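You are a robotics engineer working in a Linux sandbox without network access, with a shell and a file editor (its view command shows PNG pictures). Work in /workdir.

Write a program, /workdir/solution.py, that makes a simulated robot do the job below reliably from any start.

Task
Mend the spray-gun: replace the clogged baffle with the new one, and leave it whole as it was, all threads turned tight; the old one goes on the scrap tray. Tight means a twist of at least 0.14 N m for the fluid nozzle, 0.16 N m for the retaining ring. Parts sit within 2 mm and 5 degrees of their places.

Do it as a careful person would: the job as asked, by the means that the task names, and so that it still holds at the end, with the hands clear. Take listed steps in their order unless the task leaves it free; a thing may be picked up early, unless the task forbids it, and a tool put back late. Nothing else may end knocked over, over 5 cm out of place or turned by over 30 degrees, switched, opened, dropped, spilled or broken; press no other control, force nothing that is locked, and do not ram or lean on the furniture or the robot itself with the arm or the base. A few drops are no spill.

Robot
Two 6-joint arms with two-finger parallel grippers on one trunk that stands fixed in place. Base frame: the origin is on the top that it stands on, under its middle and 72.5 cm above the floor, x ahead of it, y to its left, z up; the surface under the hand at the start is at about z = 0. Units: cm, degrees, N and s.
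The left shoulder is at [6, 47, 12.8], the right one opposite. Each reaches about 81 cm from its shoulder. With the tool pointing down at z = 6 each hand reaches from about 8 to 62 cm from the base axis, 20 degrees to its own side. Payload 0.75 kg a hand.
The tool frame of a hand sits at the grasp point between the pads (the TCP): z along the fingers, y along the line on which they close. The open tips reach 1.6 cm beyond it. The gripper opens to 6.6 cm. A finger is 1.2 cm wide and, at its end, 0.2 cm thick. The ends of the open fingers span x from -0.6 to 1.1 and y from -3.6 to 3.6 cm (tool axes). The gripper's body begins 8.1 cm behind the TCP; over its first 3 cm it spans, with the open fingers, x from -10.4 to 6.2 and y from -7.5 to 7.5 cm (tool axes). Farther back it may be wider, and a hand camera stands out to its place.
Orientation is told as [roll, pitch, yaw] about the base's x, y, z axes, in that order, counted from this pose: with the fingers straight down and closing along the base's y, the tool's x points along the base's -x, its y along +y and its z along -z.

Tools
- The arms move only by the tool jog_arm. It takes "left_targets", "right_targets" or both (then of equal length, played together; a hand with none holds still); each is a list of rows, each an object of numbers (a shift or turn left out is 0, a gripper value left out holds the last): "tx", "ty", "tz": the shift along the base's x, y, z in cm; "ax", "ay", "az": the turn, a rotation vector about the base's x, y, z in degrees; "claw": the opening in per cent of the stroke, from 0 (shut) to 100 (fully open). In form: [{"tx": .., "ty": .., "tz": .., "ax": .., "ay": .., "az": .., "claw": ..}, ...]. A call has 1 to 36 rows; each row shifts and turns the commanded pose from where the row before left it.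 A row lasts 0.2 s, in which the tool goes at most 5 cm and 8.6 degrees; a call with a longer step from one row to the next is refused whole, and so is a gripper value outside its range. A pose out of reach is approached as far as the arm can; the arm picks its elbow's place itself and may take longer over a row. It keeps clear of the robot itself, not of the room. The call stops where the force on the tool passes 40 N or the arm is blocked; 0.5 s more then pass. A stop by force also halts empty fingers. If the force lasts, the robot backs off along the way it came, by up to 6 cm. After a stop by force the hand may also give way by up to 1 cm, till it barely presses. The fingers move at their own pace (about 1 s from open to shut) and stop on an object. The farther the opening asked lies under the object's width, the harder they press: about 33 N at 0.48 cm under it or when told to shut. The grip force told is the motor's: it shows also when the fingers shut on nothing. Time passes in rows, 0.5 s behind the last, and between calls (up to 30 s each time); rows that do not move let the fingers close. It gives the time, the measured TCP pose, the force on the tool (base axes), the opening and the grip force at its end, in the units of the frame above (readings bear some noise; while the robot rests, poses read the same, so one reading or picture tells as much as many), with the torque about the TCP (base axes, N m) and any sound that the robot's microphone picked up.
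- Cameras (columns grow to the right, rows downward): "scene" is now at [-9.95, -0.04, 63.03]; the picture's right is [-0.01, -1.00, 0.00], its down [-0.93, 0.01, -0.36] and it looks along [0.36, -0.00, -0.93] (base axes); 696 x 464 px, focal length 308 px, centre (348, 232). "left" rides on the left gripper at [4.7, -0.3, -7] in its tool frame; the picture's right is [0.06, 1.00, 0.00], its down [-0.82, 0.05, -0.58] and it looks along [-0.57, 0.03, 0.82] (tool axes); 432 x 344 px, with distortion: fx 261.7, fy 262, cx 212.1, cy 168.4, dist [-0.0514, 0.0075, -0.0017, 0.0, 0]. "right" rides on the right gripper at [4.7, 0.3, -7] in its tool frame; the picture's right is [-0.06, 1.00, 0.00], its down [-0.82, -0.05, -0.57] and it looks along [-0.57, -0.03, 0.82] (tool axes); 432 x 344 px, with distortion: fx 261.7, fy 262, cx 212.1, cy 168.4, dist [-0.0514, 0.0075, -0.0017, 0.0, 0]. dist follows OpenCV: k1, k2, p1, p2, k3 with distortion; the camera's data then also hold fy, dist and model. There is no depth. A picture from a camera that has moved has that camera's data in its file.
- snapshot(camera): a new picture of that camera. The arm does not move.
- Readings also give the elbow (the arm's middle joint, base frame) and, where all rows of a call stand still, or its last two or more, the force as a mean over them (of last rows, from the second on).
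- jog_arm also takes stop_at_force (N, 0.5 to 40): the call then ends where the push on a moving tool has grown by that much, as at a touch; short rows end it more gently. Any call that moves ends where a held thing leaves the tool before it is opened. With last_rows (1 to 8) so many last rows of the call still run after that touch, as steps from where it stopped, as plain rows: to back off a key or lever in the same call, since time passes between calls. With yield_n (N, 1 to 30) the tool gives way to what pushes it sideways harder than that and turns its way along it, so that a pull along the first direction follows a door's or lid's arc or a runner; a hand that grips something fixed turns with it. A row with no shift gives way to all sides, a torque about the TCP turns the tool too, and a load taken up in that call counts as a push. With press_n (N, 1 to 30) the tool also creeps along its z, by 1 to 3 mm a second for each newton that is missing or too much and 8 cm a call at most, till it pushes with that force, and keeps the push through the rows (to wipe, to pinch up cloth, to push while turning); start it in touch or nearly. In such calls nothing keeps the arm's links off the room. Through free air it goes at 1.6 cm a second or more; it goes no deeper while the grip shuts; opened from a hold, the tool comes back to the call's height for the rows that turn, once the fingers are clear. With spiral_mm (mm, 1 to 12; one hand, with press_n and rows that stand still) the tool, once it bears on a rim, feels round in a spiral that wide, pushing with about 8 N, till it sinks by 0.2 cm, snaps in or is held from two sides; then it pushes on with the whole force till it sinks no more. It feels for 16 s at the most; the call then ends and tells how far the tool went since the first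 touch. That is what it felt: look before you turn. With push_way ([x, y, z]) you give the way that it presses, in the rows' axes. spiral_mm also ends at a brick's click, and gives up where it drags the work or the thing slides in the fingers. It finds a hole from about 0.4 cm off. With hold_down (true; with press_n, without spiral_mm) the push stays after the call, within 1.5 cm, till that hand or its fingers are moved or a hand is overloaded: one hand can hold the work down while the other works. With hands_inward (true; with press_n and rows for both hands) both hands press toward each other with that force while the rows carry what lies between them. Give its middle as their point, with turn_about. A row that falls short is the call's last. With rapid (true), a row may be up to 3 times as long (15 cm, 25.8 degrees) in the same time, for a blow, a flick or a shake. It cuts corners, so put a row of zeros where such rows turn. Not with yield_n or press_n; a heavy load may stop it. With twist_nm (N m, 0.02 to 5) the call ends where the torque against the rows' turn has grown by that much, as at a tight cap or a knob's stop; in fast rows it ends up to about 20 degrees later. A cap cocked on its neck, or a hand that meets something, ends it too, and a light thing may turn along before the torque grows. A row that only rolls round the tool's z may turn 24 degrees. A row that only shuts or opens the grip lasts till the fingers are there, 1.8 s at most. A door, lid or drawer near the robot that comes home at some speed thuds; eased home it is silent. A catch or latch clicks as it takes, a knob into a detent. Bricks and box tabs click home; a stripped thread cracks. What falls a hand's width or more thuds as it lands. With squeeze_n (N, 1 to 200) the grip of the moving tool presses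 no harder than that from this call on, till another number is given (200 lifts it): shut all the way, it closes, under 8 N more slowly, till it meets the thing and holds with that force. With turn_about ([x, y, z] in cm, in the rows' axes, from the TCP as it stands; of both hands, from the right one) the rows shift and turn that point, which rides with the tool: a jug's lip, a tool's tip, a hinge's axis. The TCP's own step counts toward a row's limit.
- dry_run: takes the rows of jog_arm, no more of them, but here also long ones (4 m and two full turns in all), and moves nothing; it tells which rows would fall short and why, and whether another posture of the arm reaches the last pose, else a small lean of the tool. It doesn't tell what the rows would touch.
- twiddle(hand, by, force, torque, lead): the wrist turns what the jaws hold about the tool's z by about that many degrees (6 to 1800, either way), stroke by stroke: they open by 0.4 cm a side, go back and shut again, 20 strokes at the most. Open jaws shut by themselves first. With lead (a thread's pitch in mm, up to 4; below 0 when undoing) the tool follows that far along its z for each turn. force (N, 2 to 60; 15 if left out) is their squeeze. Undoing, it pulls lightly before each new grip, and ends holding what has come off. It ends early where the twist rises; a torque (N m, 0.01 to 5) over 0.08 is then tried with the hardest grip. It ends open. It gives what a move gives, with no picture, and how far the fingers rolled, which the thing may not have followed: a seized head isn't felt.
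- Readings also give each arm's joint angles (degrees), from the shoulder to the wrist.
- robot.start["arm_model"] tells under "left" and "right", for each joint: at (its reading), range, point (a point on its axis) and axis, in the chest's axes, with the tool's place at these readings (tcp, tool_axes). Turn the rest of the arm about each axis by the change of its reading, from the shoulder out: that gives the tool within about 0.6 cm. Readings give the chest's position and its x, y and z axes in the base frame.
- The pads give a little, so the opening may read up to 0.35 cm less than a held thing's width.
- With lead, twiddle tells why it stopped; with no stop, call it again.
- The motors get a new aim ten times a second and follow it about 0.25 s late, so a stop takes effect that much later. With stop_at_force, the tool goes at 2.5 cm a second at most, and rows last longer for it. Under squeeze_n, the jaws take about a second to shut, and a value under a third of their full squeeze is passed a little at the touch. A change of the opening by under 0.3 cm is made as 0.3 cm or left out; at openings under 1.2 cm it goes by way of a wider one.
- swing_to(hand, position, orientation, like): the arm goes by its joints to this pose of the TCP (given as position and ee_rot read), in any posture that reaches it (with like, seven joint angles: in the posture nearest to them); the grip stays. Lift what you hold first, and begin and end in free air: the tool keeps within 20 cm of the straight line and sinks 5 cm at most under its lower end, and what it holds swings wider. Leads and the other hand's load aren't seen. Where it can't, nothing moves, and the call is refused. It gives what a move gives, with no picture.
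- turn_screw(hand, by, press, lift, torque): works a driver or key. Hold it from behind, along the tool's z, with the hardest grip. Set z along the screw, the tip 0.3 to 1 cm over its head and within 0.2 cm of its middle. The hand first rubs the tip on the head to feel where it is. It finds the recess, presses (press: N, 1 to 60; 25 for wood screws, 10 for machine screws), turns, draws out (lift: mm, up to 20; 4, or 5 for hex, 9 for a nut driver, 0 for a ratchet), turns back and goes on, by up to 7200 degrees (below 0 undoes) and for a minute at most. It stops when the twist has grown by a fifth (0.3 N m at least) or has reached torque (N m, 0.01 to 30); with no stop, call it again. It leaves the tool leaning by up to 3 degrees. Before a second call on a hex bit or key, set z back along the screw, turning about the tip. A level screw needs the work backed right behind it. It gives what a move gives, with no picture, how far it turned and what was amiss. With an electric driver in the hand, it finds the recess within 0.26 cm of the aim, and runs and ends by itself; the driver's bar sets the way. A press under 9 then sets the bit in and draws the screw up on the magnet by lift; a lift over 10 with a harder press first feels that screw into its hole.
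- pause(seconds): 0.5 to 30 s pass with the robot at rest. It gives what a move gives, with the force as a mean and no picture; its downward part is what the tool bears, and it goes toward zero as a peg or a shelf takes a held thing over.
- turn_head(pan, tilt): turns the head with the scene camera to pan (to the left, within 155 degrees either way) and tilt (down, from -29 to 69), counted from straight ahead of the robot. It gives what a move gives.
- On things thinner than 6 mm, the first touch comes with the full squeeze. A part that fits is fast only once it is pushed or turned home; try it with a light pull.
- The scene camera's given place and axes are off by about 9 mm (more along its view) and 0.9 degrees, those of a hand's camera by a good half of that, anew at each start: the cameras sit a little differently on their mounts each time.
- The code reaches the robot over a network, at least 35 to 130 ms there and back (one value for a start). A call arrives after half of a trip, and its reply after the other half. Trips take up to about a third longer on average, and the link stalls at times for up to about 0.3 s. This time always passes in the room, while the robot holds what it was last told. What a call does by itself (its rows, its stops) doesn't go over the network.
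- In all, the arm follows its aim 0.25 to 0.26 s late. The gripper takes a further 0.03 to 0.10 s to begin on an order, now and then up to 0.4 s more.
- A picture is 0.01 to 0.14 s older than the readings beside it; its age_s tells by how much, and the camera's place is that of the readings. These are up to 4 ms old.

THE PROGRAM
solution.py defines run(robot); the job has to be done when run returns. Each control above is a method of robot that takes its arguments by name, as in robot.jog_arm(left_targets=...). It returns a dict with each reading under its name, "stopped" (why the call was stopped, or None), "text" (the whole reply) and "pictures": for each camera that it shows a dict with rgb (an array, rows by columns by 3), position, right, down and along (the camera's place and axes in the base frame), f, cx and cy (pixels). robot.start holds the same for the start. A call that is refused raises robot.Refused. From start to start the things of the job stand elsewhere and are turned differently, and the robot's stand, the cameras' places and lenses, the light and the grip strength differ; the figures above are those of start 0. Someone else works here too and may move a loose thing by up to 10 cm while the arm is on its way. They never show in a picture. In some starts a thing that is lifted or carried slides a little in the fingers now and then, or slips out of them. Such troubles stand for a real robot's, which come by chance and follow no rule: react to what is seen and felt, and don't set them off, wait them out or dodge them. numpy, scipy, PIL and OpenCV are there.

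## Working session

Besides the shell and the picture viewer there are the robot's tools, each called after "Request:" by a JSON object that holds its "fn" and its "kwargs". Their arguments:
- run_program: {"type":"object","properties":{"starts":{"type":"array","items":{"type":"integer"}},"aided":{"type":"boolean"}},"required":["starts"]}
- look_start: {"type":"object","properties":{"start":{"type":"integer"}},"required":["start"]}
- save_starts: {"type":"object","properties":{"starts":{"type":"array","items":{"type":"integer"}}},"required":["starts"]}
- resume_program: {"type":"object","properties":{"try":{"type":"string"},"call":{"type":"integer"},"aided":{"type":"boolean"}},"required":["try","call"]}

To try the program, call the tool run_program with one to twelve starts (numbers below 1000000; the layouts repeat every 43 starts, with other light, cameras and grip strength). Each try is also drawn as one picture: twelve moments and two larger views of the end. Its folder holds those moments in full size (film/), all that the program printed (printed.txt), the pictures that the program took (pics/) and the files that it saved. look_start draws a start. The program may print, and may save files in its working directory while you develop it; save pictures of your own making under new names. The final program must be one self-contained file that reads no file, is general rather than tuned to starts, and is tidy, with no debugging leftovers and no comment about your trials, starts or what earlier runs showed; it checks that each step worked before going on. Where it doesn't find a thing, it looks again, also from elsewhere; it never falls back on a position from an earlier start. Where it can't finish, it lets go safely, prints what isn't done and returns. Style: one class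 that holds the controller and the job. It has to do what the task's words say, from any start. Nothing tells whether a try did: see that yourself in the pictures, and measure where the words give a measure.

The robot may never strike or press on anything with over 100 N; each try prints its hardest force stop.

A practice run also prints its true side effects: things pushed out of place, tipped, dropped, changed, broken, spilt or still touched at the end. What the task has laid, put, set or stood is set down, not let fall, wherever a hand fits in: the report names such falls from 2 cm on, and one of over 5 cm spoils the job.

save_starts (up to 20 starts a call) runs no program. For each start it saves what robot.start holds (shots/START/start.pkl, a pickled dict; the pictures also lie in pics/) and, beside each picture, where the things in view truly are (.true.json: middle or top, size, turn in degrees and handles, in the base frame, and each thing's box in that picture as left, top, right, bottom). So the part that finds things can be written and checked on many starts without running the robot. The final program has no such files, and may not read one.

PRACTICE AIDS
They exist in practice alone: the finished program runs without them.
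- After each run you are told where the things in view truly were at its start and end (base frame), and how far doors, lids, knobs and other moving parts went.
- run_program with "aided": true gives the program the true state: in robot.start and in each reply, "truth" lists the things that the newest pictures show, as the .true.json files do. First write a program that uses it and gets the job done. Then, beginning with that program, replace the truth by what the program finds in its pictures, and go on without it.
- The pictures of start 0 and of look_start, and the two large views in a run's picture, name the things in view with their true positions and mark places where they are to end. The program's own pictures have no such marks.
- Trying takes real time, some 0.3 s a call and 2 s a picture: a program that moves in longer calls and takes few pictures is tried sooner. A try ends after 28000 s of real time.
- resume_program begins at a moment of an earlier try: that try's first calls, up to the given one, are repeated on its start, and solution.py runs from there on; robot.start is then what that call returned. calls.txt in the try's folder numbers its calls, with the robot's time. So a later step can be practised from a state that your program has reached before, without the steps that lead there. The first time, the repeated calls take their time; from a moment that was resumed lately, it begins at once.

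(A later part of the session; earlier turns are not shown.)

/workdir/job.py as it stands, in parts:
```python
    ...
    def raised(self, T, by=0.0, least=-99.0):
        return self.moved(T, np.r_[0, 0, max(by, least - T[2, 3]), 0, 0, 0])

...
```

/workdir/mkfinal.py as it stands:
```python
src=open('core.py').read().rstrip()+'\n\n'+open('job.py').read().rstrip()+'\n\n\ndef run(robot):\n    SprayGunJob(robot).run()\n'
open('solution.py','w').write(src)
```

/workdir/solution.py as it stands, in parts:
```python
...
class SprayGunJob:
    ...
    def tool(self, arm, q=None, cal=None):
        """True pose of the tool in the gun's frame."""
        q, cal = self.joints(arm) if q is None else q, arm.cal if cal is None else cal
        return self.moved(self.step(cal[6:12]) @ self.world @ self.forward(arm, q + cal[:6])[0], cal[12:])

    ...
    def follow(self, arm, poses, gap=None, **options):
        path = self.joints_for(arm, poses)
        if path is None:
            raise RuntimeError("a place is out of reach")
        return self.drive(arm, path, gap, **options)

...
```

```bash
cd /workdir && sed -n 1,400p job.py
```

```text
    def calibrate_mount(self, arm):
        """Finds how the camera sits on the hand from the fingertips, against other backgrounds if they show badly."""
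        tips, found = self.fingers(self.opening(arm), False), []
        ends = [(np.vstack([X[3:] + (0, 0, 0.5), X[3:] - (0, 0, 1)]), None) for X in tips]
        for yaw in 0, -40, -80:
            if yaw:
                self.go(arm, self.rest(arm, yaw))
            view = self.look(arm)
            view.blocked[:] = 0
            found.append(self.fit(view, [(X, DARK) for X in tips] + ends, inv(arm.given_mount), np.eye(6) / 4, 10))
            if found[-1][1] > 0.88:
                break
        if yaw:
            self.go(arm, self.rest(arm))
        x, score, _ = max(found, key=lambda f: f[1])
        if score < 0.6:
            raise RuntimeError("the %s hand's camera doesn't show the fingers" % arm.name)
        arm.mount = inv(self.step(x)) @ arm.given_mount

    def sight(self, arm, view, least=0.4):
        """Finds the gun in a hand's picture and improves that arm's calibration by it."""
        def pose_at(cal):
            return inv(self.tool(arm, view.q, cal) @ arm.mount) @ self.gun_place

        here = self.tool(arm, view.q)[:3, 3]
        keep = np.r_[np.ones(12), np.full(6, np.exp(-(norm(here - arm.seen_at) / 25) ** 1.5))]
        arm.cal, arm.seen_at = arm.cal * keep, here
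        arm.cov = arm.cov * np.outer(keep, keep) + np.diag((1 - keep ** 2) * np.r_[np.zeros(12), SLACK ** 2])
        pose = pose_at(arm.cal)
        H = np.array([self.unstep(inv(pose) @ pose_at(arm.cal + 0.01 * e)) / 0.01 for e in np.eye(18)]).T
        cov = H @ arm.cov @ H.T + H[:, 12:] @ np.diag(JITTER ** 2) @ H[:, 12:].T
        x, score, information = self.fit(view, self.gun(), pose, cov, 12 if np.trace(cov[:3, :3]) > 1 else 3)
        if score < least:
            return False
        gain = arm.cov @ H.T @ inv(cov)
        arm.cal = arm.cal + gain @ x
        arm.cov = arm.cov - gain @ (cov - inv(inv(cov) + information / 2)) @ gain.T
        view.pose = self.tool(arm, view.q) @ arm.mount
        return True

    def measure(self, view, solids, place, spread, count=5):
        """The pose of a thing that is known to about this spread along and about its own axes, and how well it fits."""
        x, score, _ = self.fit(view, solids, inv(view.pose) @ place, np.diag(np.square(spread, dtype=float)), count)
        return place @ self.step(x), score

    def check_hold(self, arm):
        """Takes a picture and measures in it how the held part sits between the fingers."""
        view, solids = self.look(arm), self.shape(arm.held)
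        self.check_grip(arm)
        axes = np.kron(np.eye(2), arm.hold[:3, :3])
        pose, results = inv(arm.mount) @ arm.hold, []
        for doubt, spread in ((0, (0.15, 0.04, 0.12, 0.5, 0.8, 8)), (0.08, (0.4, 0.08, 0.4, 1, 7, 12))):
            x, score, _ = self.fit(view, solids, pose, axes.T @ np.diag(np.square(spread)) @ axes, 3)
            results.append((score - doubt, x))
        score, x = max(results, key=lambda r: r[0])
        if score > 0.4:
            arm.hold = arm.hold @ self.step(x)
        self.block(view, [X for X, _ in self.placed(inv(arm.mount) @ arm.hold, solids)], 7)
        return view

    def holds(self, arm):
        return -0.45 < self.opening(arm) - PARTS[arm.held].width < 0.05

    def check_grip(self, arm):
        if not self.holds(arm):
            raise RuntimeError("the %s isn't between the fingers" % arm.held)

    # the table
    def plan(self, view, z):
        """The picture's colours as seen from above on the level z; zero where it doesn't show that level."""
        X = self.apply(inv(view.pose) @ self.world, TABLE + (0, 0, z))
        at = self.project(view, X).astype(np.float32)
        image = cv2.remap(view.image, at, None, cv2.INTER_LINEAR)
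        image[..., 0] = np.maximum(image[..., 0], 0.4)
        image[..., 1:] /= image[..., :1] + 0.02
        return image * (cv2.remap(1 - view.blocked, at, None, cv2.INTER_NEAREST) * (X[..., 2] > 1))[..., None]

    def patches(self, mask, least):
        """The points of each patch of a plan that covers so many square centimetres, the largest first."""
        count, labels, sizes, _ = cv2.connectedComponentsWithStats(mask.astype(np.uint8))
        order = sorted(range(1, count), key=lambda i: -sizes[i, 4])
        return [self.apply(self.world, TABLE[labels == i]) for i in order if sizes[i, 4] > 16 * least]

    def scene(self):
        view = self.view(self.call("snapshot", camera="scene")["pictures"]["scene"])
        view.pose = self.world @ view.given @ self.scene_error
        for arm in self.arms:
            T, _, points = self.forward(arm, self.joints(arm))
            cube = self.box(*[(-4, 4)] * 3)
            links = [np.vstack([points[i] + cube, points[j] + cube]) for i, j in ((0, 2), (2, 4))]
            links += [self.apply(T, X) for X in self.fingers(STROKE) + [self.box((-7, 7), (-8, 8), (-7, -21))]]
            self.block(view, [self.apply(inv(view.given), X) for X in links])
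        return view

    def find_gun(self, view):
        """Puts the origin of all places under the gun's axis. Its handle is the purple thing."""
        top, found = self.plan(view, 7), []
        for X in self.patches((top[..., 1] > 0.15) & (top[..., 1] < 0.6) & (top[..., 2] < -0.15), 5)[:4]:
            along = np.linalg.svd(X - X.mean(axis=0), full_matrices=False)[2][0]
            for way in (along, -along):
                guess = self.rigid(X.mean(axis=0) + 7 * way, (0, 0, np.degrees(np.arctan2(-way[0], way[1]))))
                found.append(self.measure(view, self.gun(), guess, (1, 1.5, 0.7, 0.7, 0.7, 5), 8))
        place, score = max(found, key=lambda f: f[1], default=(None, 0))
        if score < 0.65:
            return False
        eye, foot = view.pose[:3, 3], place[:3, 3]
        self.world = self.rigid(-(eye + (foot - eye) * eye[2] / (eye[2] - foot[2])))
        self.gun_place = self.rigid(turn=(0, 0, self.yaw_of(place)))
        view.pose = self.gun_place @ inv(place) @ view.pose
        self.scene_error = inv(self.world @ view.given) @ view.pose
        return True

    def find_leaflet(self, view):
        """Its foot is the straight front edge of the large pale patch."""
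        top = self.plan(view, 0)
        pale = (top[..., 0] > 0.68) & (top[..., 1] + top[..., 2] < 0.27)
        for X in self.patches(cv2.morphologyEx(pale.astype(np.uint8), cv2.MORPH_OPEN, np.ones((3, 3))), 150)[:1]:
            options = []
            for yaw in range(-50, 51):
                Y = self.apply(self.rigid(turn=(0, 0, -yaw)), X)
                front = np.sort(Y[:, 0])[30]
                foot = Y[np.abs(Y[:, 0] - front - 0.4) < 0.6, 1]
                options.append((len(foot), yaw, front, np.percentile(foot, (1, 99)).mean()))
            _, yaw, front, middle = max(options)
            self.leaflet = self.rigid(turn=(0, 0, yaw)) @ self.rigid((front, middle, 0))

    def find_tray(self, view):
        """Its last place is preferred to places that fit about as well."""
        top, found = self.plan(view, 1.5), []
        guesses = [] if self.tray is None else [(self.tray, 0.5, 0.05), (self.tray, 1.5, 0)]
        solids = [(np.vstack([self.box((-6.5, 6.5), (-5, 5), (2.8,)), self.box((-6.2, 6.2), (-4.7, 4.7), (0,))]), RED)]
        for X in self.patches((top[..., 1] > 0.6) & (top[..., 2] < 0.3), 25)[:1]:
            centre, _, yaw = cv2.minAreaRect(X[:, :2].astype(np.float32))
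            guesses += [(self.rigid((*centre, 0), (0, 0, yaw + turn)), 1.5, 0) for turn in (0, 90)]
        for guess, spread, credit in guesses:
            place, score = self.measure(view, solids, guess, (spread, spread, 0.2, 0.5, 0.5, 6))
            found += [(score + credit, place)] * bool(score > 0.6)
        if found:
            place = max(found, key=lambda f: f[0])[1]
            self.tray = self.rigid((*place[:2, 3], 0), (0, 0, self.yaw_of(place)))
        return bool(found)

    def hide_fixtures(self, view):
        solids = [X for X, _ in self.placed(self.gun_place, self.gun()[5:])]
        solids += [self.apply(self.world, self.lathe((4.8, 0), (4.8, 4), (3, 10), n=12))]
        solids += [self.apply(self.world, self.lathe((10, 0), (10, 3), (7, 12), at=arm.points[0], n=12))
                   for arm in self.arms]
        if self.leaflet is not None:
            solids.append(self.apply(self.leaflet, np.array([(z / 2, y, z) for y in (-21, 21) for z in (0, 26.5)])))
        self.block(view, [self.apply(inv(view.pose), X) for X in solids], 2)

    def shows(self, view, name, place):
        """Whether nothing hides a part at this place from a camera."""
        X = self.apply(inv(view.pose) @ place, self.shape(name)[0][0])
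        at = np.round(self.project(view, X)).astype(int)
        return np.all((at > 0) & (at < view.size)) and not view.blocked[at[:, 1], at[:, 0]].any()

    def locate(self, view, name):
        """A part's place and tilt, or None. Its last place and patches of its colour are tried against its shape."""
        part, X, found = PARTS[name], self.apply(self.world, TABLE), []
        last = self.lying.get(name)

        def near(place, radius):
            return norm((X - place[:3, 3])[..., :2], axis=2) < radius

        def judge(guess, tilt, credit):
            own, solids = self.resting(name, tilt), self.shape(name)[:3 if name == CAP and tilt else None]
            eye = (inv(guess @ own) @ view.pose)[:3, 3] - (0, 0, part.waist)
            if eye[2] < 0:
                solids = solids[::-1] + [(self.lathe((part.bore, 0)), DARK)]
            if tilt and abs(eye[2]) < 0.25 * norm(eye):
                solids = [solid for solid in solids if np.ptp(solid[0][:, 2])]
            place, score = self.measure(view, self.placed(own, solids), guess, (0.5, 0.5, 0.25, 0.6, 0.6, 10), 4)
            if score + credit > 0.42:
                found.append((score + credit + 0.5 * inside[near(place, 0.3)].max(initial=0), place, tilt))

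        top = self.plan(view, min(part.height, 0.4 * part.height + 0.6))
        leeway = 0.25 if name in self.fallen else 0.16, 0.1, 0.13
        like = np.exp(-0.5 * np.square((top - part.colour) / leeway).sum(axis=2))
        for other in self.lying.keys() - {name}:
            like[near(self.lying[other], PARTS[other].width / 2 + 0.3)] = 0
        like[np.all(np.abs(self.apply(inv(self.gun_place), X) + (0, 4.5, 0)) < (5.3, 9.3, 1), axis=2)] = 0
        size = int(part.width * 3)
        inside = cv2.blur(like, (size, size))
        stands_out = inside - cv2.blur(like, (3 * size, 3 * size))
        for place in self.vacant:
            stands_out[near(place, 2)] = 0
        turns = {CAP: (0, 45, -45, 90), NEW: (0, 22)}.get(name, (0,))
        ways = [(0, turn + (0 if last is None else self.yaw_of(last))) for turn in turns]
        if name in self.fallen:
            ways += [(tilt, yaw) for tilt in part.tilts for yaw in range(0, 360 if tilt < 180 else 1, 30)]
        if last is not None:
            stands_out *= near(last, 13)
            for turn in (0,) if name in self.fallen else turns:
                credit = 0.03 + 0.04 * self.false_starts if name in self.fallen else 0.07 if turn else 0.1
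                judge(last @ self.rigid(turn=(0, 0, turn)), self.fallen.get(name, 0), credit)
        for tried in range(5):
            peak = np.unravel_index(stands_out.argmax(), like.shape)
            sure = max([f[0] for f in found], default=0) > 0.9 and (tried or name not in self.fallen)
            if sure or stands_out[peak] < 0.1:
                break
            stands_out[near(self.rigid(X[peak]), part.width)] = 0
            doubt = last is not None and norm(X[peak] - last[:3, 3]) > 2 and not self.shows(view, name, last)
            for tilt, yaw in ways:
                judge(self.rigid(X[peak], (0, 0, yaw)), tilt, -0.2 * doubt)
        score, place, tilt = max(found, key=lambda f: f[0], default=(0, None, 0))
        return (self.rigid(place[:3, 3], (0, 0, self.yaw_of(place))), tilt) if score > 0.65 else None

    def missing(self):
        return [name for name in PARTS if name not in [*self.fitted, *self.lying, self.left.held, self.right.held]]

    def survey(self):
        """Looks from the head where the loose things are now. Their turn and tilt are left to a closer look."""
        view = self.scene()
        self.hide_fixtures(view)
        self.find_tray(view)
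        for name in [name for name in self.lying if not self.fallen.get(name)] + self.missing():
            found = self.locate(view, name)
            if found and (name not in self.lying or norm((found[0] - self.lying[name])[:2, 3]) > 1.5):
                yaw = self.yaw_of(self.lying.get(name, found[0]))
                self.lying[name] = self.rigid((*found[0][:2, 3], 0), (0, 0, yaw))

    def look_round(self, found):
        """Surveys the table with the head turned this way and that until something is found."""
        for pan, tilt in HEAD_POSES:
            self.call("turn_head", pan=pan, tilt=tilt)
            self.survey()
            if found():
                break
        self.call("turn_head", pan=HEAD_POSES[0][0], tilt=HEAD_POSES[0][1])
        return found()

    def search(self, name):
        """Looks for a part from the head with the arms out of the way, then from the hands."""
        for arm in self.arms:
            self.retire(arm)
        self.look_round(lambda: name in self.lying)
        for arm in self.arms:
            for x, y, yaw in LOOKOUTS:
                lookout = self.world @ self.upright((x, y * arm.hand, 27), yaw * arm.hand)
                poses = name not in self.lying and self.way_to(arm, lookout, 20)
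                if poses:
                    self.follow(arm, poses)
                    self.spot(arm, name)
            self.retire(arm)
        if name not in self.lying:
            self.fallen[name], self.vacant = 0, []
            raise RuntimeError("the %s wasn't found" % name)

    def lose_track(self, name):
        self.vacant.append(self.lying.pop(name))
        self.misses, self.false_starts = self.misses + 1, 0
        if name in self.fallen:
            self.fallen[name] = 0

    # room to move
    def hand_points(self, gap):
        X, share = self.fingers(gap)[0], np.linspace(0, 1, 4)[:, None, None]
        finger = (X[[0, 1, 2, 3, 3, 4, 4]] * share + X[[4, 3, 3, 6, 7, 5, 8]] * (1 - share)).reshape(-1, 3)
        rail = self.box((-3.5, 0, 3.5), np.linspace(-7.5, 7.5, 7), (-8.1, -13))
        body = self.box((-10.4, -8, -5.5), (-3.2, 0, 3.2), (-8.1, -13))
        camera = self.box((3.5, 6.5), (-2.2, 0, 2.2), (-6.2, -10))
        wrist = self.box((-3.5, 3.5), (-3.5, 3.5), (-17, -21))
        return np.vstack([finger, finger * (1, -1, 1), rail, body, camera, wrist])

    def room(self, X, but=None):
        """For each set of points, about how far it keeps from all that stands on the table."""
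        def post(foot, radius, top):
            return np.maximum(norm(X[..., :2] - foot[:2], axis=-1) - radius, X[..., 2] - top)

        def block(place, low, high):
            Y = self.apply(inv(place), X)
            return np.maximum(low - Y, Y - high).max(axis=-1)

        trunk = self.world[:3, 3]
        mast = norm((X + np.maximum(0, X[..., 2:] - 10) * (0.33, 0, 0) - trunk)[..., :2], axis=-1) - 2.2
        gaps = [trunk[0] + AHEAD - X[..., 0], mast, post(trunk, 3, 10), post(trunk, 4.7, 4)]
        gaps += [post(np.zeros(3), 2.4, 17), block(self.gun_place, (-3.1, 0, 5), (1.2, 5.1, 9)),
                 block(self.gun_place, (-3.8, -15.5, 0), (3.8, 0, 8.8)),
                 block(self.gun_place, (-5, -13.6, -9), (5, 4.5, 0.7))]
        gaps += [post(trunk + arm.points[0], *size) for arm in self.arms for size in ((11, 4), (9, 18))]
        gaps += [post(place[:3, 3], PARTS[name].width / 2, PARTS[name].height)
                 for name, place in self.lying.items() if name != but]
        if self.tray is not None:
            hollow = block(self.tray, (-5.8, -4.3, -9), (5.8, 4.3, 9))
            gaps.append(np.maximum(block(self.tray, (-6.5, -5, -9), (6.5, 5, 2.8)), -hollow))
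        if self.leaflet is not None:
            gaps.append(block(self.leaflet @ self.rigid(turn=(0, 25, 0)), (0, -22, -30), (30, 22, 30)))
        return np.min(gaps, axis=0).min(axis=-1)

    def raised(self, T, by=0.0, least=-99.0):
        return self.moved(T, np.r_[0, 0, max(by, least - T[2, 3]), 0, 0, 0])

    def backed(self, T, by):
        return T @ self.rigid((0, 0, -by))

    def way_to(self, arm, goal, detours=200):
        """A way to a pose that keeps clear of things and is within reach: the lowest plain one, or else a detour."""
        X, here = self.hand_points(max(self.opening(arm), 5)), self.tool(arm)
        if arm.held:
            X = np.vstack([X, self.apply(arm.hold, self.shape(arm.held)[0][0][::4])])
        ways = [(first, [], last) for first in (0, 10, OVERHEAD) for last in (0, 10, OVERHEAD)] + [(27, [], 27)]
        yaws = sorted(self.yaw_of(T, -65 * arm.hand) for T in (here, goal))
        for _ in range(detours):
            first, last, z, yaw = self.random.uniform((5, 5, 12, yaws[0] - 30), (25, 25, 29, yaws[1] + 30))
            via = self.random.normal((here + goal)[:2, 3] / 2 + (0, 6 * arm.hand), 9)
            ways.append((first, [self.upright((*via, z), yaw)], last))
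        best, least = None, -np.inf
        for tried, (first, via, last) in enumerate(ways):
            poses = self.route(arm, [self.raised(here, least=first), *via, self.raised(goal, least=last), goal])
            room = self.room(np.array([self.apply(T, X) for T in [here] + poses]))
            wanted = min(3, room[0], room[-1]) - 0.3
            if room.min() > max(least, min(1, wanted - 0.6)) and self.joints_for(arm, poses) is not None:
                best, least = poses, room.min()
            if least > wanted - tried / 50:
                break
        return best

    def travel(self, arm, goal, gap=None):
        poses = self.way_to(arm, goal)
        if poses is None:
            raise RuntimeError("there is no clear way")
        self.follow(arm, poses, gap)

    def rest(self, arm, yaw=0):
        return self.world @ self.upright((25, 44 * arm.hand, 30), yaw * arm.hand)

    def retire(self, arm):
        if norm((self.rest(arm) - self.tool(arm))[:3, 3]) > 8:
            self.travel(arm, self.rest(arm))

    def from_shoulder(self, arm, X):
        return norm((X - self.apply(self.world, arm.points[0]))[..., :2], axis=-1)

    def user(self, name):
        return self.scrapper if name == OLD else self.worker

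    def grasp(self, name, foot, yaw, lean=0):
        """The tool's pose with the part in the middle of the pads and the fingertips just over its foot."""
        sin, cos = np.sin(np.radians(lean)), np.cos(np.radians(lean))
        ahead = (0.22 + max(sin / 2, 0)) * cos - 1.2 * sin
        height = PARTS[name].grasp + TIP * (cos - 1) + max(1.1 * sin, -0.6 * sin)
        return self.rigid(foot, (0, 0, yaw)) @ self.upright((ahead, 0, height), 0, lean)

    def grasp_lying(self, name, yaw, lean):
        """A grasp on the table. A part that has toppled is taken at its waist, and the yaw counts from its axis."""
        place, tilt = self.lying[name], self.fallen.get(name)
        if not tilt:
            return self.grasp(name, place[:3, 3], yaw, lean)
        waist = self.apply(self.resting(name, tilt), np.array([0, 0, PARTS[name].waist]))
        return place @ self.upright(waist, yaw, lean) @ self.rigid((-0.3, 0, -1))

    def best_grasp(self, arm, name):
        """Of the yaws and leans that have room: the nearest to the usual ones, or the best to right a toppled part."""
        tilt, X, options = self.fallen.get(name), self.hand_points(PARTS[name].width + 1.8), []
        if tilt:
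            ways = [(20 + abs(lean) / 8 if tilt < 180 and yaw % 180 else lean / (10 if yaw < 180 else -10), yaw, lean)
                    for yaw in range(0, 360, 15) for lean in range(-36, 37, 12)]
        else:
            usual = -90 * arm.hand + (name == CAP) * self.yaw_of(self.lying[name])
            ways = [(abs(turn) / 90 + abs(lean) / 8 + 2 * (name == CAP and turn < 0), usual + turn * arm.hand, lean)
                    for lean in (0, 15, -15, 30, 42) for turn in range(-165, 181, 15)]
        for cost, yaw, lean in ways:
            T = self.grasp_lying(name, yaw, lean)
            poses = [self.raised(T, z) for z in (0, 3, 6, 9)] + [self.backed(T, 4), self.backed(T, 8)]
            room = self.room(np.array([self.apply(T, X) for T in poses]), name).min()
            if room > -0.2:
                options.append((cost + 4 * max(0, 1.8 - room) + self.misses * self.random.random(), yaw, lean))
        leans_back = tilt or self.reaches(arm, self.upright((0, 0, 13.5), -90 * arm.hand, -15))
        for _, yaw, lean in sorted(options):
            if (lean >= 0 or leans_back) and self.reaches(arm, self.grasp_lying(name, yaw, lean)):
                return yaw, lean
        return None

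    def reaches(self, arm, T):
        return self.joints_for(arm, self.route(arm, [self.raised(T, 9), self.backed(T, 8), T], 8)) is not None

    def free_spot(self, arm, leans=(0,)):
        """A place near the gun, a yaw and a lean at which the hand has room to set its part down."""
        name = arm.held
        spots = np.array([(x, y * arm.hand, 0) for x in range(-34, 25, 2) for y in range(-4, 42)], float)
        from_shoulder = self.from_shoulder(arm, spots)
        fit = (from_shoulder > 20) & (from_shoulder < 50) & (spots[:, 0] - self.world[0, 3] > -10)
        fit &= norm(spots - self.tray[:3, 3], axis=1) > 12
        spots, from_shoulder = spots[fit], from_shoulder[fit]
        cost = norm(spots, axis=1) + 1.5 * np.maximum(0, 27 - from_shoulder)
        cost += 1.5 * np.maximum(0, 18 - norm(spots - self.world[:3, 3], axis=1))
        cost += 6 * np.maximum(0, self.from_shoulder(self.user(name), spots) - 52)
        for other, place in self.lying.items():
            cost += 4 * np.maximum(0, (11 if other == NEW else 8) - norm(spots - place[:3, 3], axis=1))
        for lean in leans:
            options = []
            for turn in (0, -45, 45, -90, 90) + (135, 180, -135) * bool(lean):
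                yaw = (turn - 90) * arm.hand
                X = self.apply(self.grasp(name, (0, 0, 0), yaw, lean), self.hand_points(PARTS[name].width + 1.8))
                X = np.vstack([X, self.lathe((3, 0), n=8)])
                room = np.min([self.room(spots[:, None] + X + (0, 0, z)) for z in (0, 8, 16)], axis=0)
                total = cost + 8 * np.maximum(0, 3 - room) + abs(turn) / 10
                options += [(total[i], i, yaw) for i in np.flatnonzero(room > 1)]
            for _, i, yaw in sorted(options)[:200]:
```

```bash
cd /workdir && sed -n 400,931p job.py
```

```text
            for _, i, yaw in sorted(options)[:200]:
                T = self.grasp(name, spots[i], yaw, lean)
                if self.reaches(arm, T) and self.way_to(arm, self.raised(T, 6), 20):
                    return spots[i], yaw, lean
        raise RuntimeError("there is no room for the %s" % name)

    # handling
    def push(self, arm):
        return self.now[arm.name + "_ft_force"][2]

    def lower(self, arm, goal, step=0.2, force=8):
        """Sinks by small steps towards a pose, steering against drift; tells whether something bore the tool."""
        z, drift = self.tool(arm)[2, 3], np.zeros(2)
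        while z > goal[2, 3] + 0.01:
            z = max(goal[2, 3], z - step)
            self.follow(arm, [self.moved(goal, np.r_[-drift, z - goal[2, 3], 0, 0, 0])], free=False)
            T = self.tool(arm)
            drift, short = np.clip(drift + 0.5 * (T - goal)[:2, 3], -0.15, 0.15), T[2, 3] - z
            if self.push(arm) > force + 8 or short > 0.15 and self.push(arm) > force or short > 0.6:
                return True
        return False

    def shut(self, arm):
        self.follow(arm, [self.tool(arm)], free=False, slack=True)
        return self.grip(arm, 0)

    def take(self, arm, name, place, askew=False):
        """Notes the part that the shut fingers hold, or opens them again if their gap doesn't fit it."""
        arm.held, arm.hold = name, inv(self.tool(arm)) @ place
        arm.hold[1, 3] = 0
        if not (self.holds(arm) or askew and self.opening(arm) > 0.5):
            self.let_go(arm)
            raise RuntimeError("the fingers didn't get the %s" % name)

    def let_go(self, arm):
        self.follow(arm, [self.tool(arm)], free=False, slack=True)
        gap, arm.held = max(PARTS[arm.held].width, self.opening(arm)) + 1.4, None
        self.grip(arm, gap)

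    def sink_to(self, arm, T):
        if self.go(arm, T, pace=0.6, stop_at_force=18):
            raise RuntimeError("the fingers met something")

    def spot(self, arm, name):
        """Looks for a part from the hand; tells how far it is from where it was thought to be, or None."""
        view = self.look(arm)
        self.hide_fixtures(view)
        found = self.locate(view, name)
        if not found:
            return None
        place, tilt = found
        before, self.lying[name] = self.lying.get(name, place), place
        if name in self.fallen:
            self.fallen[name] = tilt
        return norm((place - before)[:2, 3])

    def fetch(self, name):
        """Picks a part up with the arm that needs it, or else with the other one, which is to bring it nearer."""
        if name not in self.lying:
            self.search(name)
        arms = sorted(self.arms, key=lambda arm: arm is not self.user(name))
        for arm, other in (arms, arms[::-1]):
            way = self.best_grasp(arm, name)
            if way:
                self.retire(other)
                if not arm.seen_at.any():
                    self.calibrate_helper()
                return self.pick_up(arm, name, way)
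        self.lose_track(name)
        raise RuntimeError("the %s can't be reached" % name)

    def pick_up(self, arm, name, way):
        """Comes down on a part, looking on the way, and breaks off if it lies otherwise than planned for."""
        part, tilt = PARTS[name], self.fallen.get(name, 0)

        def pose(z):
            return self.raised(self.grasp_lying(name, *way), z)

        def stays(within):
            before, shift = pose(0), self.spot(arm, name)
            if shift is None:
                self.lose_track(name)
                return False
            turned = norm(self.gap_between(before, pose(0))[3:])
            same = shift < within and turned < 15 * within and self.fallen.get(name, 0) == tilt
            self.false_starts += not same and tilt > 0
            return same

        self.travel(arm, self.backed(pose(0), 8), min(STROKE, part.width + 1.8))
        if not stays(2):
            return
        self.go(arm, pose((part.width if tilt else part.height) + 0.8), pace=1.5)
        if not stays(1):
            return
        self.sink_to(arm, pose(0.55))
        if not tilt and not stays(0.8):
            return
        self.trim(arm, pose(0.4), 0.08, 0.12, 0.7)
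        self.lower(arm, pose(0))
        self.false_starts = 0
        askew = 0 < tilt < 180 and way[0] % 180 != 0
        self.shut(arm)
        self.take(arm, name, self.lying[name] @ self.resting(name, tilt), askew)
        del self.lying[name], self.vacant[:]
        self.go(arm, self.raised(self.tool(arm), 5), pace=1)
        if tilt:
            side, righting = -1 if way[0] >= 180 else 1, tilt - 90 if tilt > 100 else tilt
            self.lay_down(arm, (way[1], 0) if askew else side * np.minimum((38, 26, 14, 0), righting + side * way[1]))
            self.misses += 1
        else:
            self.misses = 0
            self.fallen.pop(name, None)
            self.check_hold(arm)

    def carrying(self, arm, foot, yaw):
        """The tool's pose at this yaw that has the held part upright on a point."""
        T = self.rigid(foot) @ inv(arm.hold)
        return self.rigid(foot, (0, 0, yaw - self.yaw_of(T))) @ inv(arm.hold)

    def set_down(self, arm, foot, yaw):
        name = arm.held
        self.check_hold(arm)
        self.go(arm, self.carrying(arm, foot + (0, 0, 2.5), yaw), pace=1.5, stop_at_force=18)
        self.check_hold(arm)
        self.sink_to(arm, self.carrying(arm, foot + (0, 0, 0.9), yaw))
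        landed = self.lower(arm, self.carrying(arm, foot - (0, 0, 1.5), yaw))
        self.check_grip(arm)
        place = self.tool(arm) @ arm.hold
        if not landed or place[2, 3] > foot[2] + 0.75:
            raise RuntimeError("the %s doesn't stand where it should" % name)
        self.follow(arm, [self.raised(self.tool(arm), 0.12)], free=False)
        self.let_go(arm)
        self.lying[name] = self.rigid(place[:3, 3], (0, 0, self.yaw_of(place)))
        self.go(arm, self.raised(self.tool(arm), 7), pace=1.5)
        self.spot(arm, name)

    def park(self, arm):
        self.survey()
        foot, yaw, _ = self.free_spot(arm, [-10 * round(np.degrees(np.arcsin(arm.hold[0, 2])) / 10)])
        self.travel(arm, self.carrying(arm, foot + (0, 0, 6), yaw))
        self.set_down(arm, foot, yaw)

    def lay_down(self, arm, leans=(0,)):
        """Lowers a part, however it sits in the fingers, until the table bears it, and lets it settle there."""
        name, (foot, yaw, lean) = arm.held, self.free_spot(arm, leans)
        T = self.grasp(name, foot, yaw, lean)
        self.travel(arm, self.raised(T, 6))
        self.sink_to(arm, self.raised(T, 3))
        self.lower(arm, self.raised(T, -1.5), 0.25)
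        self.let_go(arm)
        self.lying[name], self.fallen[name] = self.rigid(foot), 0
        self.go(arm, self.raised(self.tool(arm), 8), pace=1.5)
        self.spot(arm, name)

    # work on the gun
    def calibrate(self, arm, stations):
        """Sights the gun from poses that are given for the left arm and mirrored for the right one."""
        for x, yaw, lean in stations:
            for aside in (0, 0, 0), (1, 1, 1), (-1, -1, 2), (-1, 4, 0):
                poses = self.way_to(arm, self.upright(np.add(x, aside) * (1, arm.hand, 1), yaw * arm.hand, lean), 40)
                if poses:
                    self.follow(arm, poses)
                    if self.sight(arm, self.look(arm), 0.48):
                        break
            else:
                raise RuntimeError("the gun can't be sighted from the %s hand" % arm.name)

    def calibrate_helper(self):
        """Also tells how far that arm's tool has to lean to reach over the gun."""
        arm = self.helper
        self.calibrate(arm, [((0, 15, 26), -80, 5), ((0, 10, 22), -80, 15)])
        for lean in 10, 18, 26, 34:
            over = self.upright((0, -arm.hand, 23), -80 * arm.hand, lean)
            if self.joints_for(arm, self.route(arm, [over])) is not None:
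                self.calibrate(arm, [((0, 5, 21), -80, lean)])
                return lean
        raise RuntimeError("the gun is out of reach")

    def centre(self, arm, view):
        """The bare nozzle shows best where the axis is; from then on the arm's calibration is kept."""
        part, spread = PARTS[NOZZLE], (0.15, 0.15, 0.1, 0.3, 0.3, 3)
        place, score = self.measure(view, self.shape(NOZZLE), self.rigid((0, 0, part.seat)), spread)
        if score > 0.55:
            arm.cal[6:9] -= place[:3, 3] + part.height / 2 * place[:3, 2] - (0, 0, part.seat + part.height / 2)
        arm.centred = True

    def hover(self, arm, name, z, yaw, lean=0):
        """Brings the open fingers just over a part on the gun and gives the picture from there."""
        T = self.grasp(name, (0, 0, z), yaw, lean)
        self.travel(arm, self.raised(T, least=20), PARTS[name].width + 1.5)
        if not arm.centred:
            self.sight(arm, self.look(arm))
        self.go(arm, self.raised(T, 2.2), pace=1.5)
        view = self.look(arm)
        if not arm.centred and self.sight(arm, view) and name == NOZZLE:
            self.centre(arm, view)
        return view

    def reach_for(self, arm, name, z, yaw, lean=0):
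        """Grips a part on the gun. Where the fingers catch the wider thing under it, they try again a little higher."""
        self.hover(arm, name, z, yaw, lean)
        T, width = self.grasp(name, (0, 0, z), yaw, lean), PARTS[name].width
        self.sink_to(arm, self.raised(T, 0.15))
        for rise in 0, 0.25, 0.5, 0.75:
            self.trim(arm, self.raised(T, rise), 0.08, 0.1, 0.7)
            if self.shut(arm) < width + 0.05:
                break
            self.grip(arm, width + 1.5)
        self.take(arm, name, self.rigid((0, 0, z + rise)) @ self.gun_place)

    def take_deeper(self, arm):
        """Eases the grip, sinks until the fingertips meet the ledge under the part, and grips again just over it."""
        part = PARTS[arm.held]
        self.grip(arm, part.width + 0.15)
        self.lower(arm, self.raised(self.tool(arm), -0.6), 0.15)
        for _ in range(4):
            self.follow(arm, [self.raised(self.tool(arm), 0.13)], free=False)
            if self.grip(arm, 0) < part.width - 0.1:
                break
            self.grip(arm, part.width + 0.4)
        self.shut(arm)
        self.take(arm, arm.held, self.rigid((0, 0, part.seat)))

    def take_hold_again(self, arm, z, yaw):
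        name = arm.held
        self.let_go(arm)
        start = self.yaw_of(self.tool(arm))
        yaws = np.linspace(start, yaw, int(abs(yaw - start) / 8) + 2)[1:]
        self.follow(arm, [self.grasp(name, (0, 0, z), y) for y in yaws])
        self.trim(arm, self.grasp(name, (0, 0, z), yaw), 0.1, 0.12, 1)
        self.shut(arm)
        self.take(arm, name, self.rigid((0, 0, z)))

    def turn(self, arm, start, end, press=0.0, pace=7.5, **options):
        """Turns the held part about its axis, following its thread; press is how far it is led below that."""
        foot, pitch = (self.tool(arm) @ arm.hold)[:3, 3] - (0, 0, press), PARTS[arm.held].pitch
        yaws = np.linspace(start, end, int(np.ceil(abs(end - start) / pace)) + 1)
        poses = [self.upright(foot + (0, 0, (y - start) / 360 * pitch), y) @ self.rigid(-arm.hold[:3, 3]) for y in yaws]
        stopped = self.follow(arm, poses, free=False, slack=not press, **options)
        self.check_grip(arm)
        return stopped

    def comes_free(self, arm):
        start = self.tool(arm)
        for rise in np.arange(0.2, 1.3, 0.2):
            self.follow(arm, [self.raised(start, rise)], free=False)
            risen = self.tool(arm)[2, 3] - start[2, 3]
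            if self.push(arm) < -12:
                break
            if risen > 0.5:
                return True
        self.follow(arm, [start], free=False, slack=True)
        return False

    @staticmethod
    def stroke(arm):
        """The yaws between which the wrist turns a threaded part."""
        return -90 - 10 * arm.hand, 90 - 10 * arm.hand

    def take_off(self, arm, name, yaw=-90, lean=0):
        part, (first, last) = PARTS[name], self.stroke(arm)
        if name == NOZZLE and arm is self.right and not arm.centred:
            self.hover(arm, name, part.seat, last)
        self.reach_for(arm, name, part.seat + self.undone * part.pitch, first if part.pitch else yaw * arm.hand, lean)
        if name == OLD and not self.misses:
            self.take_deeper(arm)
        while part.pitch and not (self.undone >= 2.5 and self.comes_free(arm)):
            if self.undone > 7:
                raise RuntimeError("the %s doesn't come off" % name)
            if self.yaw_of(self.tool(arm)) > 0:
                self.take_hold_again(arm, part.seat + min(self.undone, 3) * part.pitch, first)
            self.turn(arm, first, last)
            self.undone += 0.5
        T = self.tool(arm)
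        self.go(arm, self.raised(T, part.entry + 0.6 - (T @ arm.hold)[2, 3]), pace=0.4, free=False)
        self.turns.setdefault(name, min(self.undone, 3))
        self.dismounted()
        self.fallen.pop(name, None)
        self.misses = 0
        self.go(arm, self.raised(self.tool(arm), least=OVERHEAD), pace=1)
        self.check_hold(arm)

    def take_off_baffle(self, arm):
        self.retire(self.worker if arm is self.helper else self.helper)
        self.take_off(arm, OLD, -80, self.calibrate_helper() if arm is self.helper else 10)

    def scrap(self, arm):
        """Looks at the tray from where the baffle doesn't hide its far end, and sets the baffle down in it."""
        self.survey()
        before, yaw = self.tray, -60 * arm.hand
        self.travel(arm, self.upright(before[:3, 3] + (2.5, -4.3 * arm.hand, 18), yaw))
        if not self.find_tray(self.check_hold(arm)) and not self.misses:
            self.misses += 1
            self.retire(arm)
        elif norm((self.tray - before)[:2, 3]) > 2.5 and self.misses < 3:
            self.misses += 1
        else:
            self.travel(arm, self.carrying(arm, self.tray[:3, 3] + (0, 0, 6), yaw))
            self.set_down(arm, self.tray[:3, 3] + (0, 0, 0.4), yaw)
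            self.misses = 0
            self.retire(arm)

    def aim(self, arm, z, aside=(0, 0)):
        """The tool's pose that has the held part on the gun's axis, turned as it belongs."""
        T, period = self.carrying(arm, (*aside, z), -90 * arm.hand), {CAP: 180, NEW: 45}.get(arm.held)
        off = arm.hand * (self.yaw_of(self.gun_place) - self.yaw_of(T @ arm.hold))
        return self.carrying(arm, (*aside, z), arm.hand * ((off + 10) % period - 100)) if period else T

    def put_on(self, arm):
        name, part = arm.held, PARTS[arm.held]
        rest = part.seat + 3 * part.pitch
        self.travel(arm, self.raised(self.aim(arm, 0), least=OVERHEAD))
        self.check_hold(arm)
        self.go(arm, self.aim(arm, 17.3 if name == RING else part.entry + 1.5), pace=1.5)
        self.check_hold(arm)
        if name == RING:
            self.trim(arm, self.aim(arm, 17.1), 0.1, 0.15, 0.7)
        self.sink_to(arm, self.aim(arm, part.entry + 0.4))
        for attempt in range(14):
            self.check_hold(arm)
            aside = 0.022 * np.sqrt(2 * attempt) * np.array([np.cos(2.4 * attempt), np.sin(2.4 * attempt)])
            self.trim(arm, self.aim(arm, part.entry + 0.18, aside), 0.03, 0.08, 0.6)
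            if name != RING:
                self.dip(arm, 0.4)
                aside = (self.tool(arm) @ arm.hold)[:2, 3]
            for force in 8, 12, 16:
                self.lower(arm, self.aim(arm, rest - 0.6, aside), force=force)
                self.check_grip(arm)
                *aside, z = (self.tool(arm) @ arm.hold)[:3, 3]
                if z < rest + 0.25:
                    self.mounted(name)
                    return
                if z > part.entry - 0.6:
                    break
            self.go(arm, self.aim(arm, part.entry + 0.35), pace=0.4, free=False)
        raise RuntimeError("the %s doesn't go on" % name)

    def mounted(self, name):
        self.fitted.append(name)
        self.loose, self.undone = PARTS[name].pitch > 0 and NEW in self.fitted, self.turns.get(name, 0)

    def dismounted(self):
        self.fitted.pop()
        self.loose, self.undone = False, 0

    def dip(self, arm, by):
        """Sinks by the shoulder alone, which at the gun's height adds no sideways drift."""
        q = self.joints(arm)
        q[1] -= by / self.forward(arm, q)[1][2, 1]
        self.drive(arm, [q], free=False)

    def twist(self, arm):
        return self.now[arm.name + "_torque"][2]

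    def screw_down(self, arm):
        """Gives the top part one stroke: in one go while it is far from its seat, then by steps that feel the twist."""
        name = self.fitted[-1]
        part, (end, yaw), peaks = PARTS[name], self.stroke(arm), 0
        z = part.seat + max(self.undone, 0) * part.pitch
        if arm.held:
            self.take_hold_again(arm, z, yaw)
        else:
            self.reach_for(arm, name, z, yaw)
        while yaw > end and self.loose:
            step = min(yaw - end, max(360 * (self.undone - 0.2), 8 if self.twist(arm) < 0.2 else 2.5))
            self.turn(arm, yaw, yaw - step, 0.35 if self.undone > 0.4 else 0.1)
            yaw, self.undone = yaw - step, self.undone - step / 360
            if self.twist(arm) > part.twist:
                self.call("pause", seconds=0.5)
                peaks += 1
                self.loose = self.twist(arm) < part.twist - 0.015 * min(peaks, 4)
        if self.undone > 0.4 and not self.loose or self.undone < -4:
            self.let_go(arm)
            self.undone, self.loose = np.clip(self.undone, 0, 3), False
            self.clear(arm)
            self.take_off(arm, name)
        elif not self.loose:
            print("The %s is tight: the wrist reads %.2f N m." % (name, self.twist(arm)))
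        elif name == RING and self.undone == 1:
            self.clear(arm)
            self.straighten_cap(arm)

    def cap_turn(self, arm):
        """How far the horns of the cap are turned from their place."""
        view = self.hover(arm, CAP, PARTS[CAP].seat, -90 * arm.hand)
        seat = self.rigid((0, 0, PARTS[CAP].seat)) @ self.gun_place
        top = [(self.lathe((1.55, 0.9), (1.55, 1.95)), None), (self.lathe((1.54, 2.05)), LIGHT)] + self.shape(CAP)[2:]
        found = [self.measure(view, top, seat @ self.rigid(turn=(0, 0, yaw)), (0.1, 0.1, 0.1, 0.3, 0.3, 10), 3)
                 for yaw in range(-75, 90, 25)]
        place, score = max(found, key=lambda f: f[1])
        if score < 0.4:
            raise RuntimeError("the air cap isn't seen on the gun")
        return (self.yaw_of(inv(seat) @ place) + 90) % 180 - 90

    def straighten_cap(self, arm, within=2.5):
        for _ in range(4):
            off = self.cap_turn(arm)
            if abs(off) < within:
                return True
            middle = -70 * arm.hand
            self.reach_for(arm, CAP, PARTS[CAP].seat + 0.5, middle + off / 2)
            self.turn(arm, middle + off / 2, middle - off / 2, pace=2)
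            self.clear(arm)
        return False

    # the job
    def begin(self):
        for arm in self.arms:
            self.go(arm, self.upright((25, 44 * arm.hand, 32), 0), gap=STROKE)
        for pan, tilt in HEAD_POSES:
            self.call("turn_head", pan=pan, tilt=tilt)
            view = self.scene()
            if self.find_gun(view):
                break
        else:
            raise RuntimeError("the gun wasn't found")
        self.find_leaflet(view)
        if not self.look_round(lambda: self.tray is not None):
            raise RuntimeError("the scrap tray wasn't found")
        for arm in self.arms:
            self.calibrate_mount(arm)
        self.worker, self.helper = sorted(self.arms, key=lambda arm: self.from_shoulder(arm, np.zeros(3)))
        self.scrapper = min(self.arms, key=lambda arm: self.from_shoulder(arm, self.tray[:3, 3]))
        self.calibrate(self.worker, [((0, 9, 27), -90, 0), ((0, 4, 22.5), -90, 0), ((-4, 0, 23), 0, 0),
                                     ((0, -3, 21.5), 80, 0), ((0, 2, 20.5), -90, 0)])

    def clear(self, arm):
        """Lifts the hand out from among things; what is on the gun is let go first."""
        if arm.held in self.fitted:
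            self.let_go(arm)
        T = self.tool(arm)
        height = OVERHEAD if norm(T[:2, 3]) < 4 else 10
        if T[2, 3] < height - 1.5:
            self.go(arm, self.raised(T, least=height), pace=1)

    def recover(self, arm):
        """Empties the hand and gets it clear. A part lost over the gun counts as on it till it isn't felt there."""
        name, T = arm.held, self.tool(arm)
        aside, z = norm(T[:2, 3]), T[2, 3]
        if name and self.opening(arm) < (PARTS[name].width - 0.8 if aside < 2 and z < 19 else 0.5):
            self.let_go(arm)
            self.fallen[name] = 0
            if name not in self.fitted and aside < 12 and z > 14:
                self.mounted(name)
        elif not name and aside < 4 and self.fallen.keys() & self.fitted:
            self.dismounted()
        self.clear(arm)
        if arm.held:
            self.lay_down(arm)

    def scrapped(self):
        """A baffle that fell into the tray is to be set down anew, unless the hand can't get at it."""
        inside = OLD in self.lying and np.all(np.abs((inv(self.tray) @ self.lying[OLD])[:2, 3]) < (6, 4.5))
        return inside and (OLD not in self.fallen or self.misses > 2)

    def deliver(self, arm):
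        """Takes the held part to where it belongs, or parks it for later or for the other arm."""
        if arm is not self.user(arm.held) or OLD in self.fitted:
            self.park(arm)
        elif arm.held == OLD:
            self.scrap(arm)
        else:
            self.put_on(arm)

    def next_step(self):
        """Does what the state of the work calls for; tells whether there was anything to do."""
        worker, lost = self.worker, [name for name in self.missing() if name != OLD]
        fell_back = self.fallen.keys() & self.fitted
        if self.loose and not fell_back:
            self.screw_down(worker)
            return True
        for arm in self.arms:
            self.clear(arm)
        if worker.held or self.helper.held:
            self.deliver(worker if worker.held else self.helper)
        elif lost:
            self.search(lost[0])
        elif self.fitted == [OLD]:
            self.take_off_baffle(self.scrapper)
        elif OLD in self.fitted or fell_back:
            self.take_off(worker, self.fitted[-1])
        else:
            self.retire(self.helper)
            self.survey()
            if len(self.fitted) < 5:
                self.fetch((NEW, SEAL, NOZZLE, CAP, RING)[len(self.fitted)])
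            elif not self.scrapped():
                self.fetch(OLD)
            else:
                if not self.straighten_cap(worker, 3):
                    print("Not done: the air cap's horns aren't straight.")
                self.retire(worker)
                return False
        return True

    def work(self):
        troubles = 0
        for _ in range(120):
            try:
                if not self.next_step():
                    return
            except (RuntimeError, self.robot.Refused) as trouble:
                troubles, self.misses = troubles + 1, self.misses + 1
                if troubles > 15 or self.misses > 8:
                    raise
                print("Trying again: %s." % trouble)
                for arm in self.arms:
                    with suppress(RuntimeError, self.robot.Refused):
                        self.recover(arm)
        raise RuntimeError("the work doesn't get on")

    def give_up(self, trouble):
        print("Giving up: %s." % trouble)
        for arm in self.arms:
            for action in (self.recover, self.retire):
                with suppress(RuntimeError, self.robot.Refused):
                    action(arm)
        if not self.scrapped():
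            print("Not done: the clogged baffle isn't on the scrap tray.")
        for name in (NEW, SEAL, NOZZLE, CAP, RING):
            if name not in self.fitted:
                print("Not done: the %s isn't on the gun." % name)
        if self.fitted and (self.loose or self.undone > 0.4):
            print("Not done: the %s isn't tight." % self.fitted[-1])

    def run(self):
        try:
            self.begin()
            self.work()
            print("The gun is whole again, and the clogged baffle lies on the scrap tray.")
        except Exception as trouble:
            self.give_up(trouble)
```

```bash
cd /workdir && cp job.py job_v10.py && python3 - <<'E'
s=open('job.py').read()
old="""        for _ in range(4):
            self.follow(arm, [self.raised(self.tool(arm), 0.13)], free=False)
"""
new="""        ledge = self.tool(arm)
        for rise in 0.13, 0.28, 0.45, 0.65:
            self.follow(arm, [self.raised(ledge, rise)], free=False)
"""
assert s.count(old)==1
open('job.py','w').write(s.replace(old,new))
E
python3 mkfinal.py && cp solution.py final_v3.py && awk 'length>120' solution.py | wc -l; python3 -m pyflakes solution.py; python3 -c "import ast;ast.parse(open('solution.py').read())"; grep -n "open(\|truth\|print(" solution.py
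```

```text
0
1315:            print("The %s is tight: the wrist reads %.2f N m." % (name, self.twist(arm)))
1428:                    print("Not done: the air cap's horns aren't straight.")
1443:                print("Trying again: %s." % trouble)
1450:        print("Giving up: %s." % trouble)
1456:            print("Not done: the clogged baffle isn't on the scrap tray.")
1459:                print("Not done: the %s isn't on the gun." % name)
1461:            print("Not done: the %s isn't tight." % self.fitted[-1])
1467:            print("The gun is whole again, and the clogged baffle lies on the scrap tray.")
python3.13: No module named pyflakes
```

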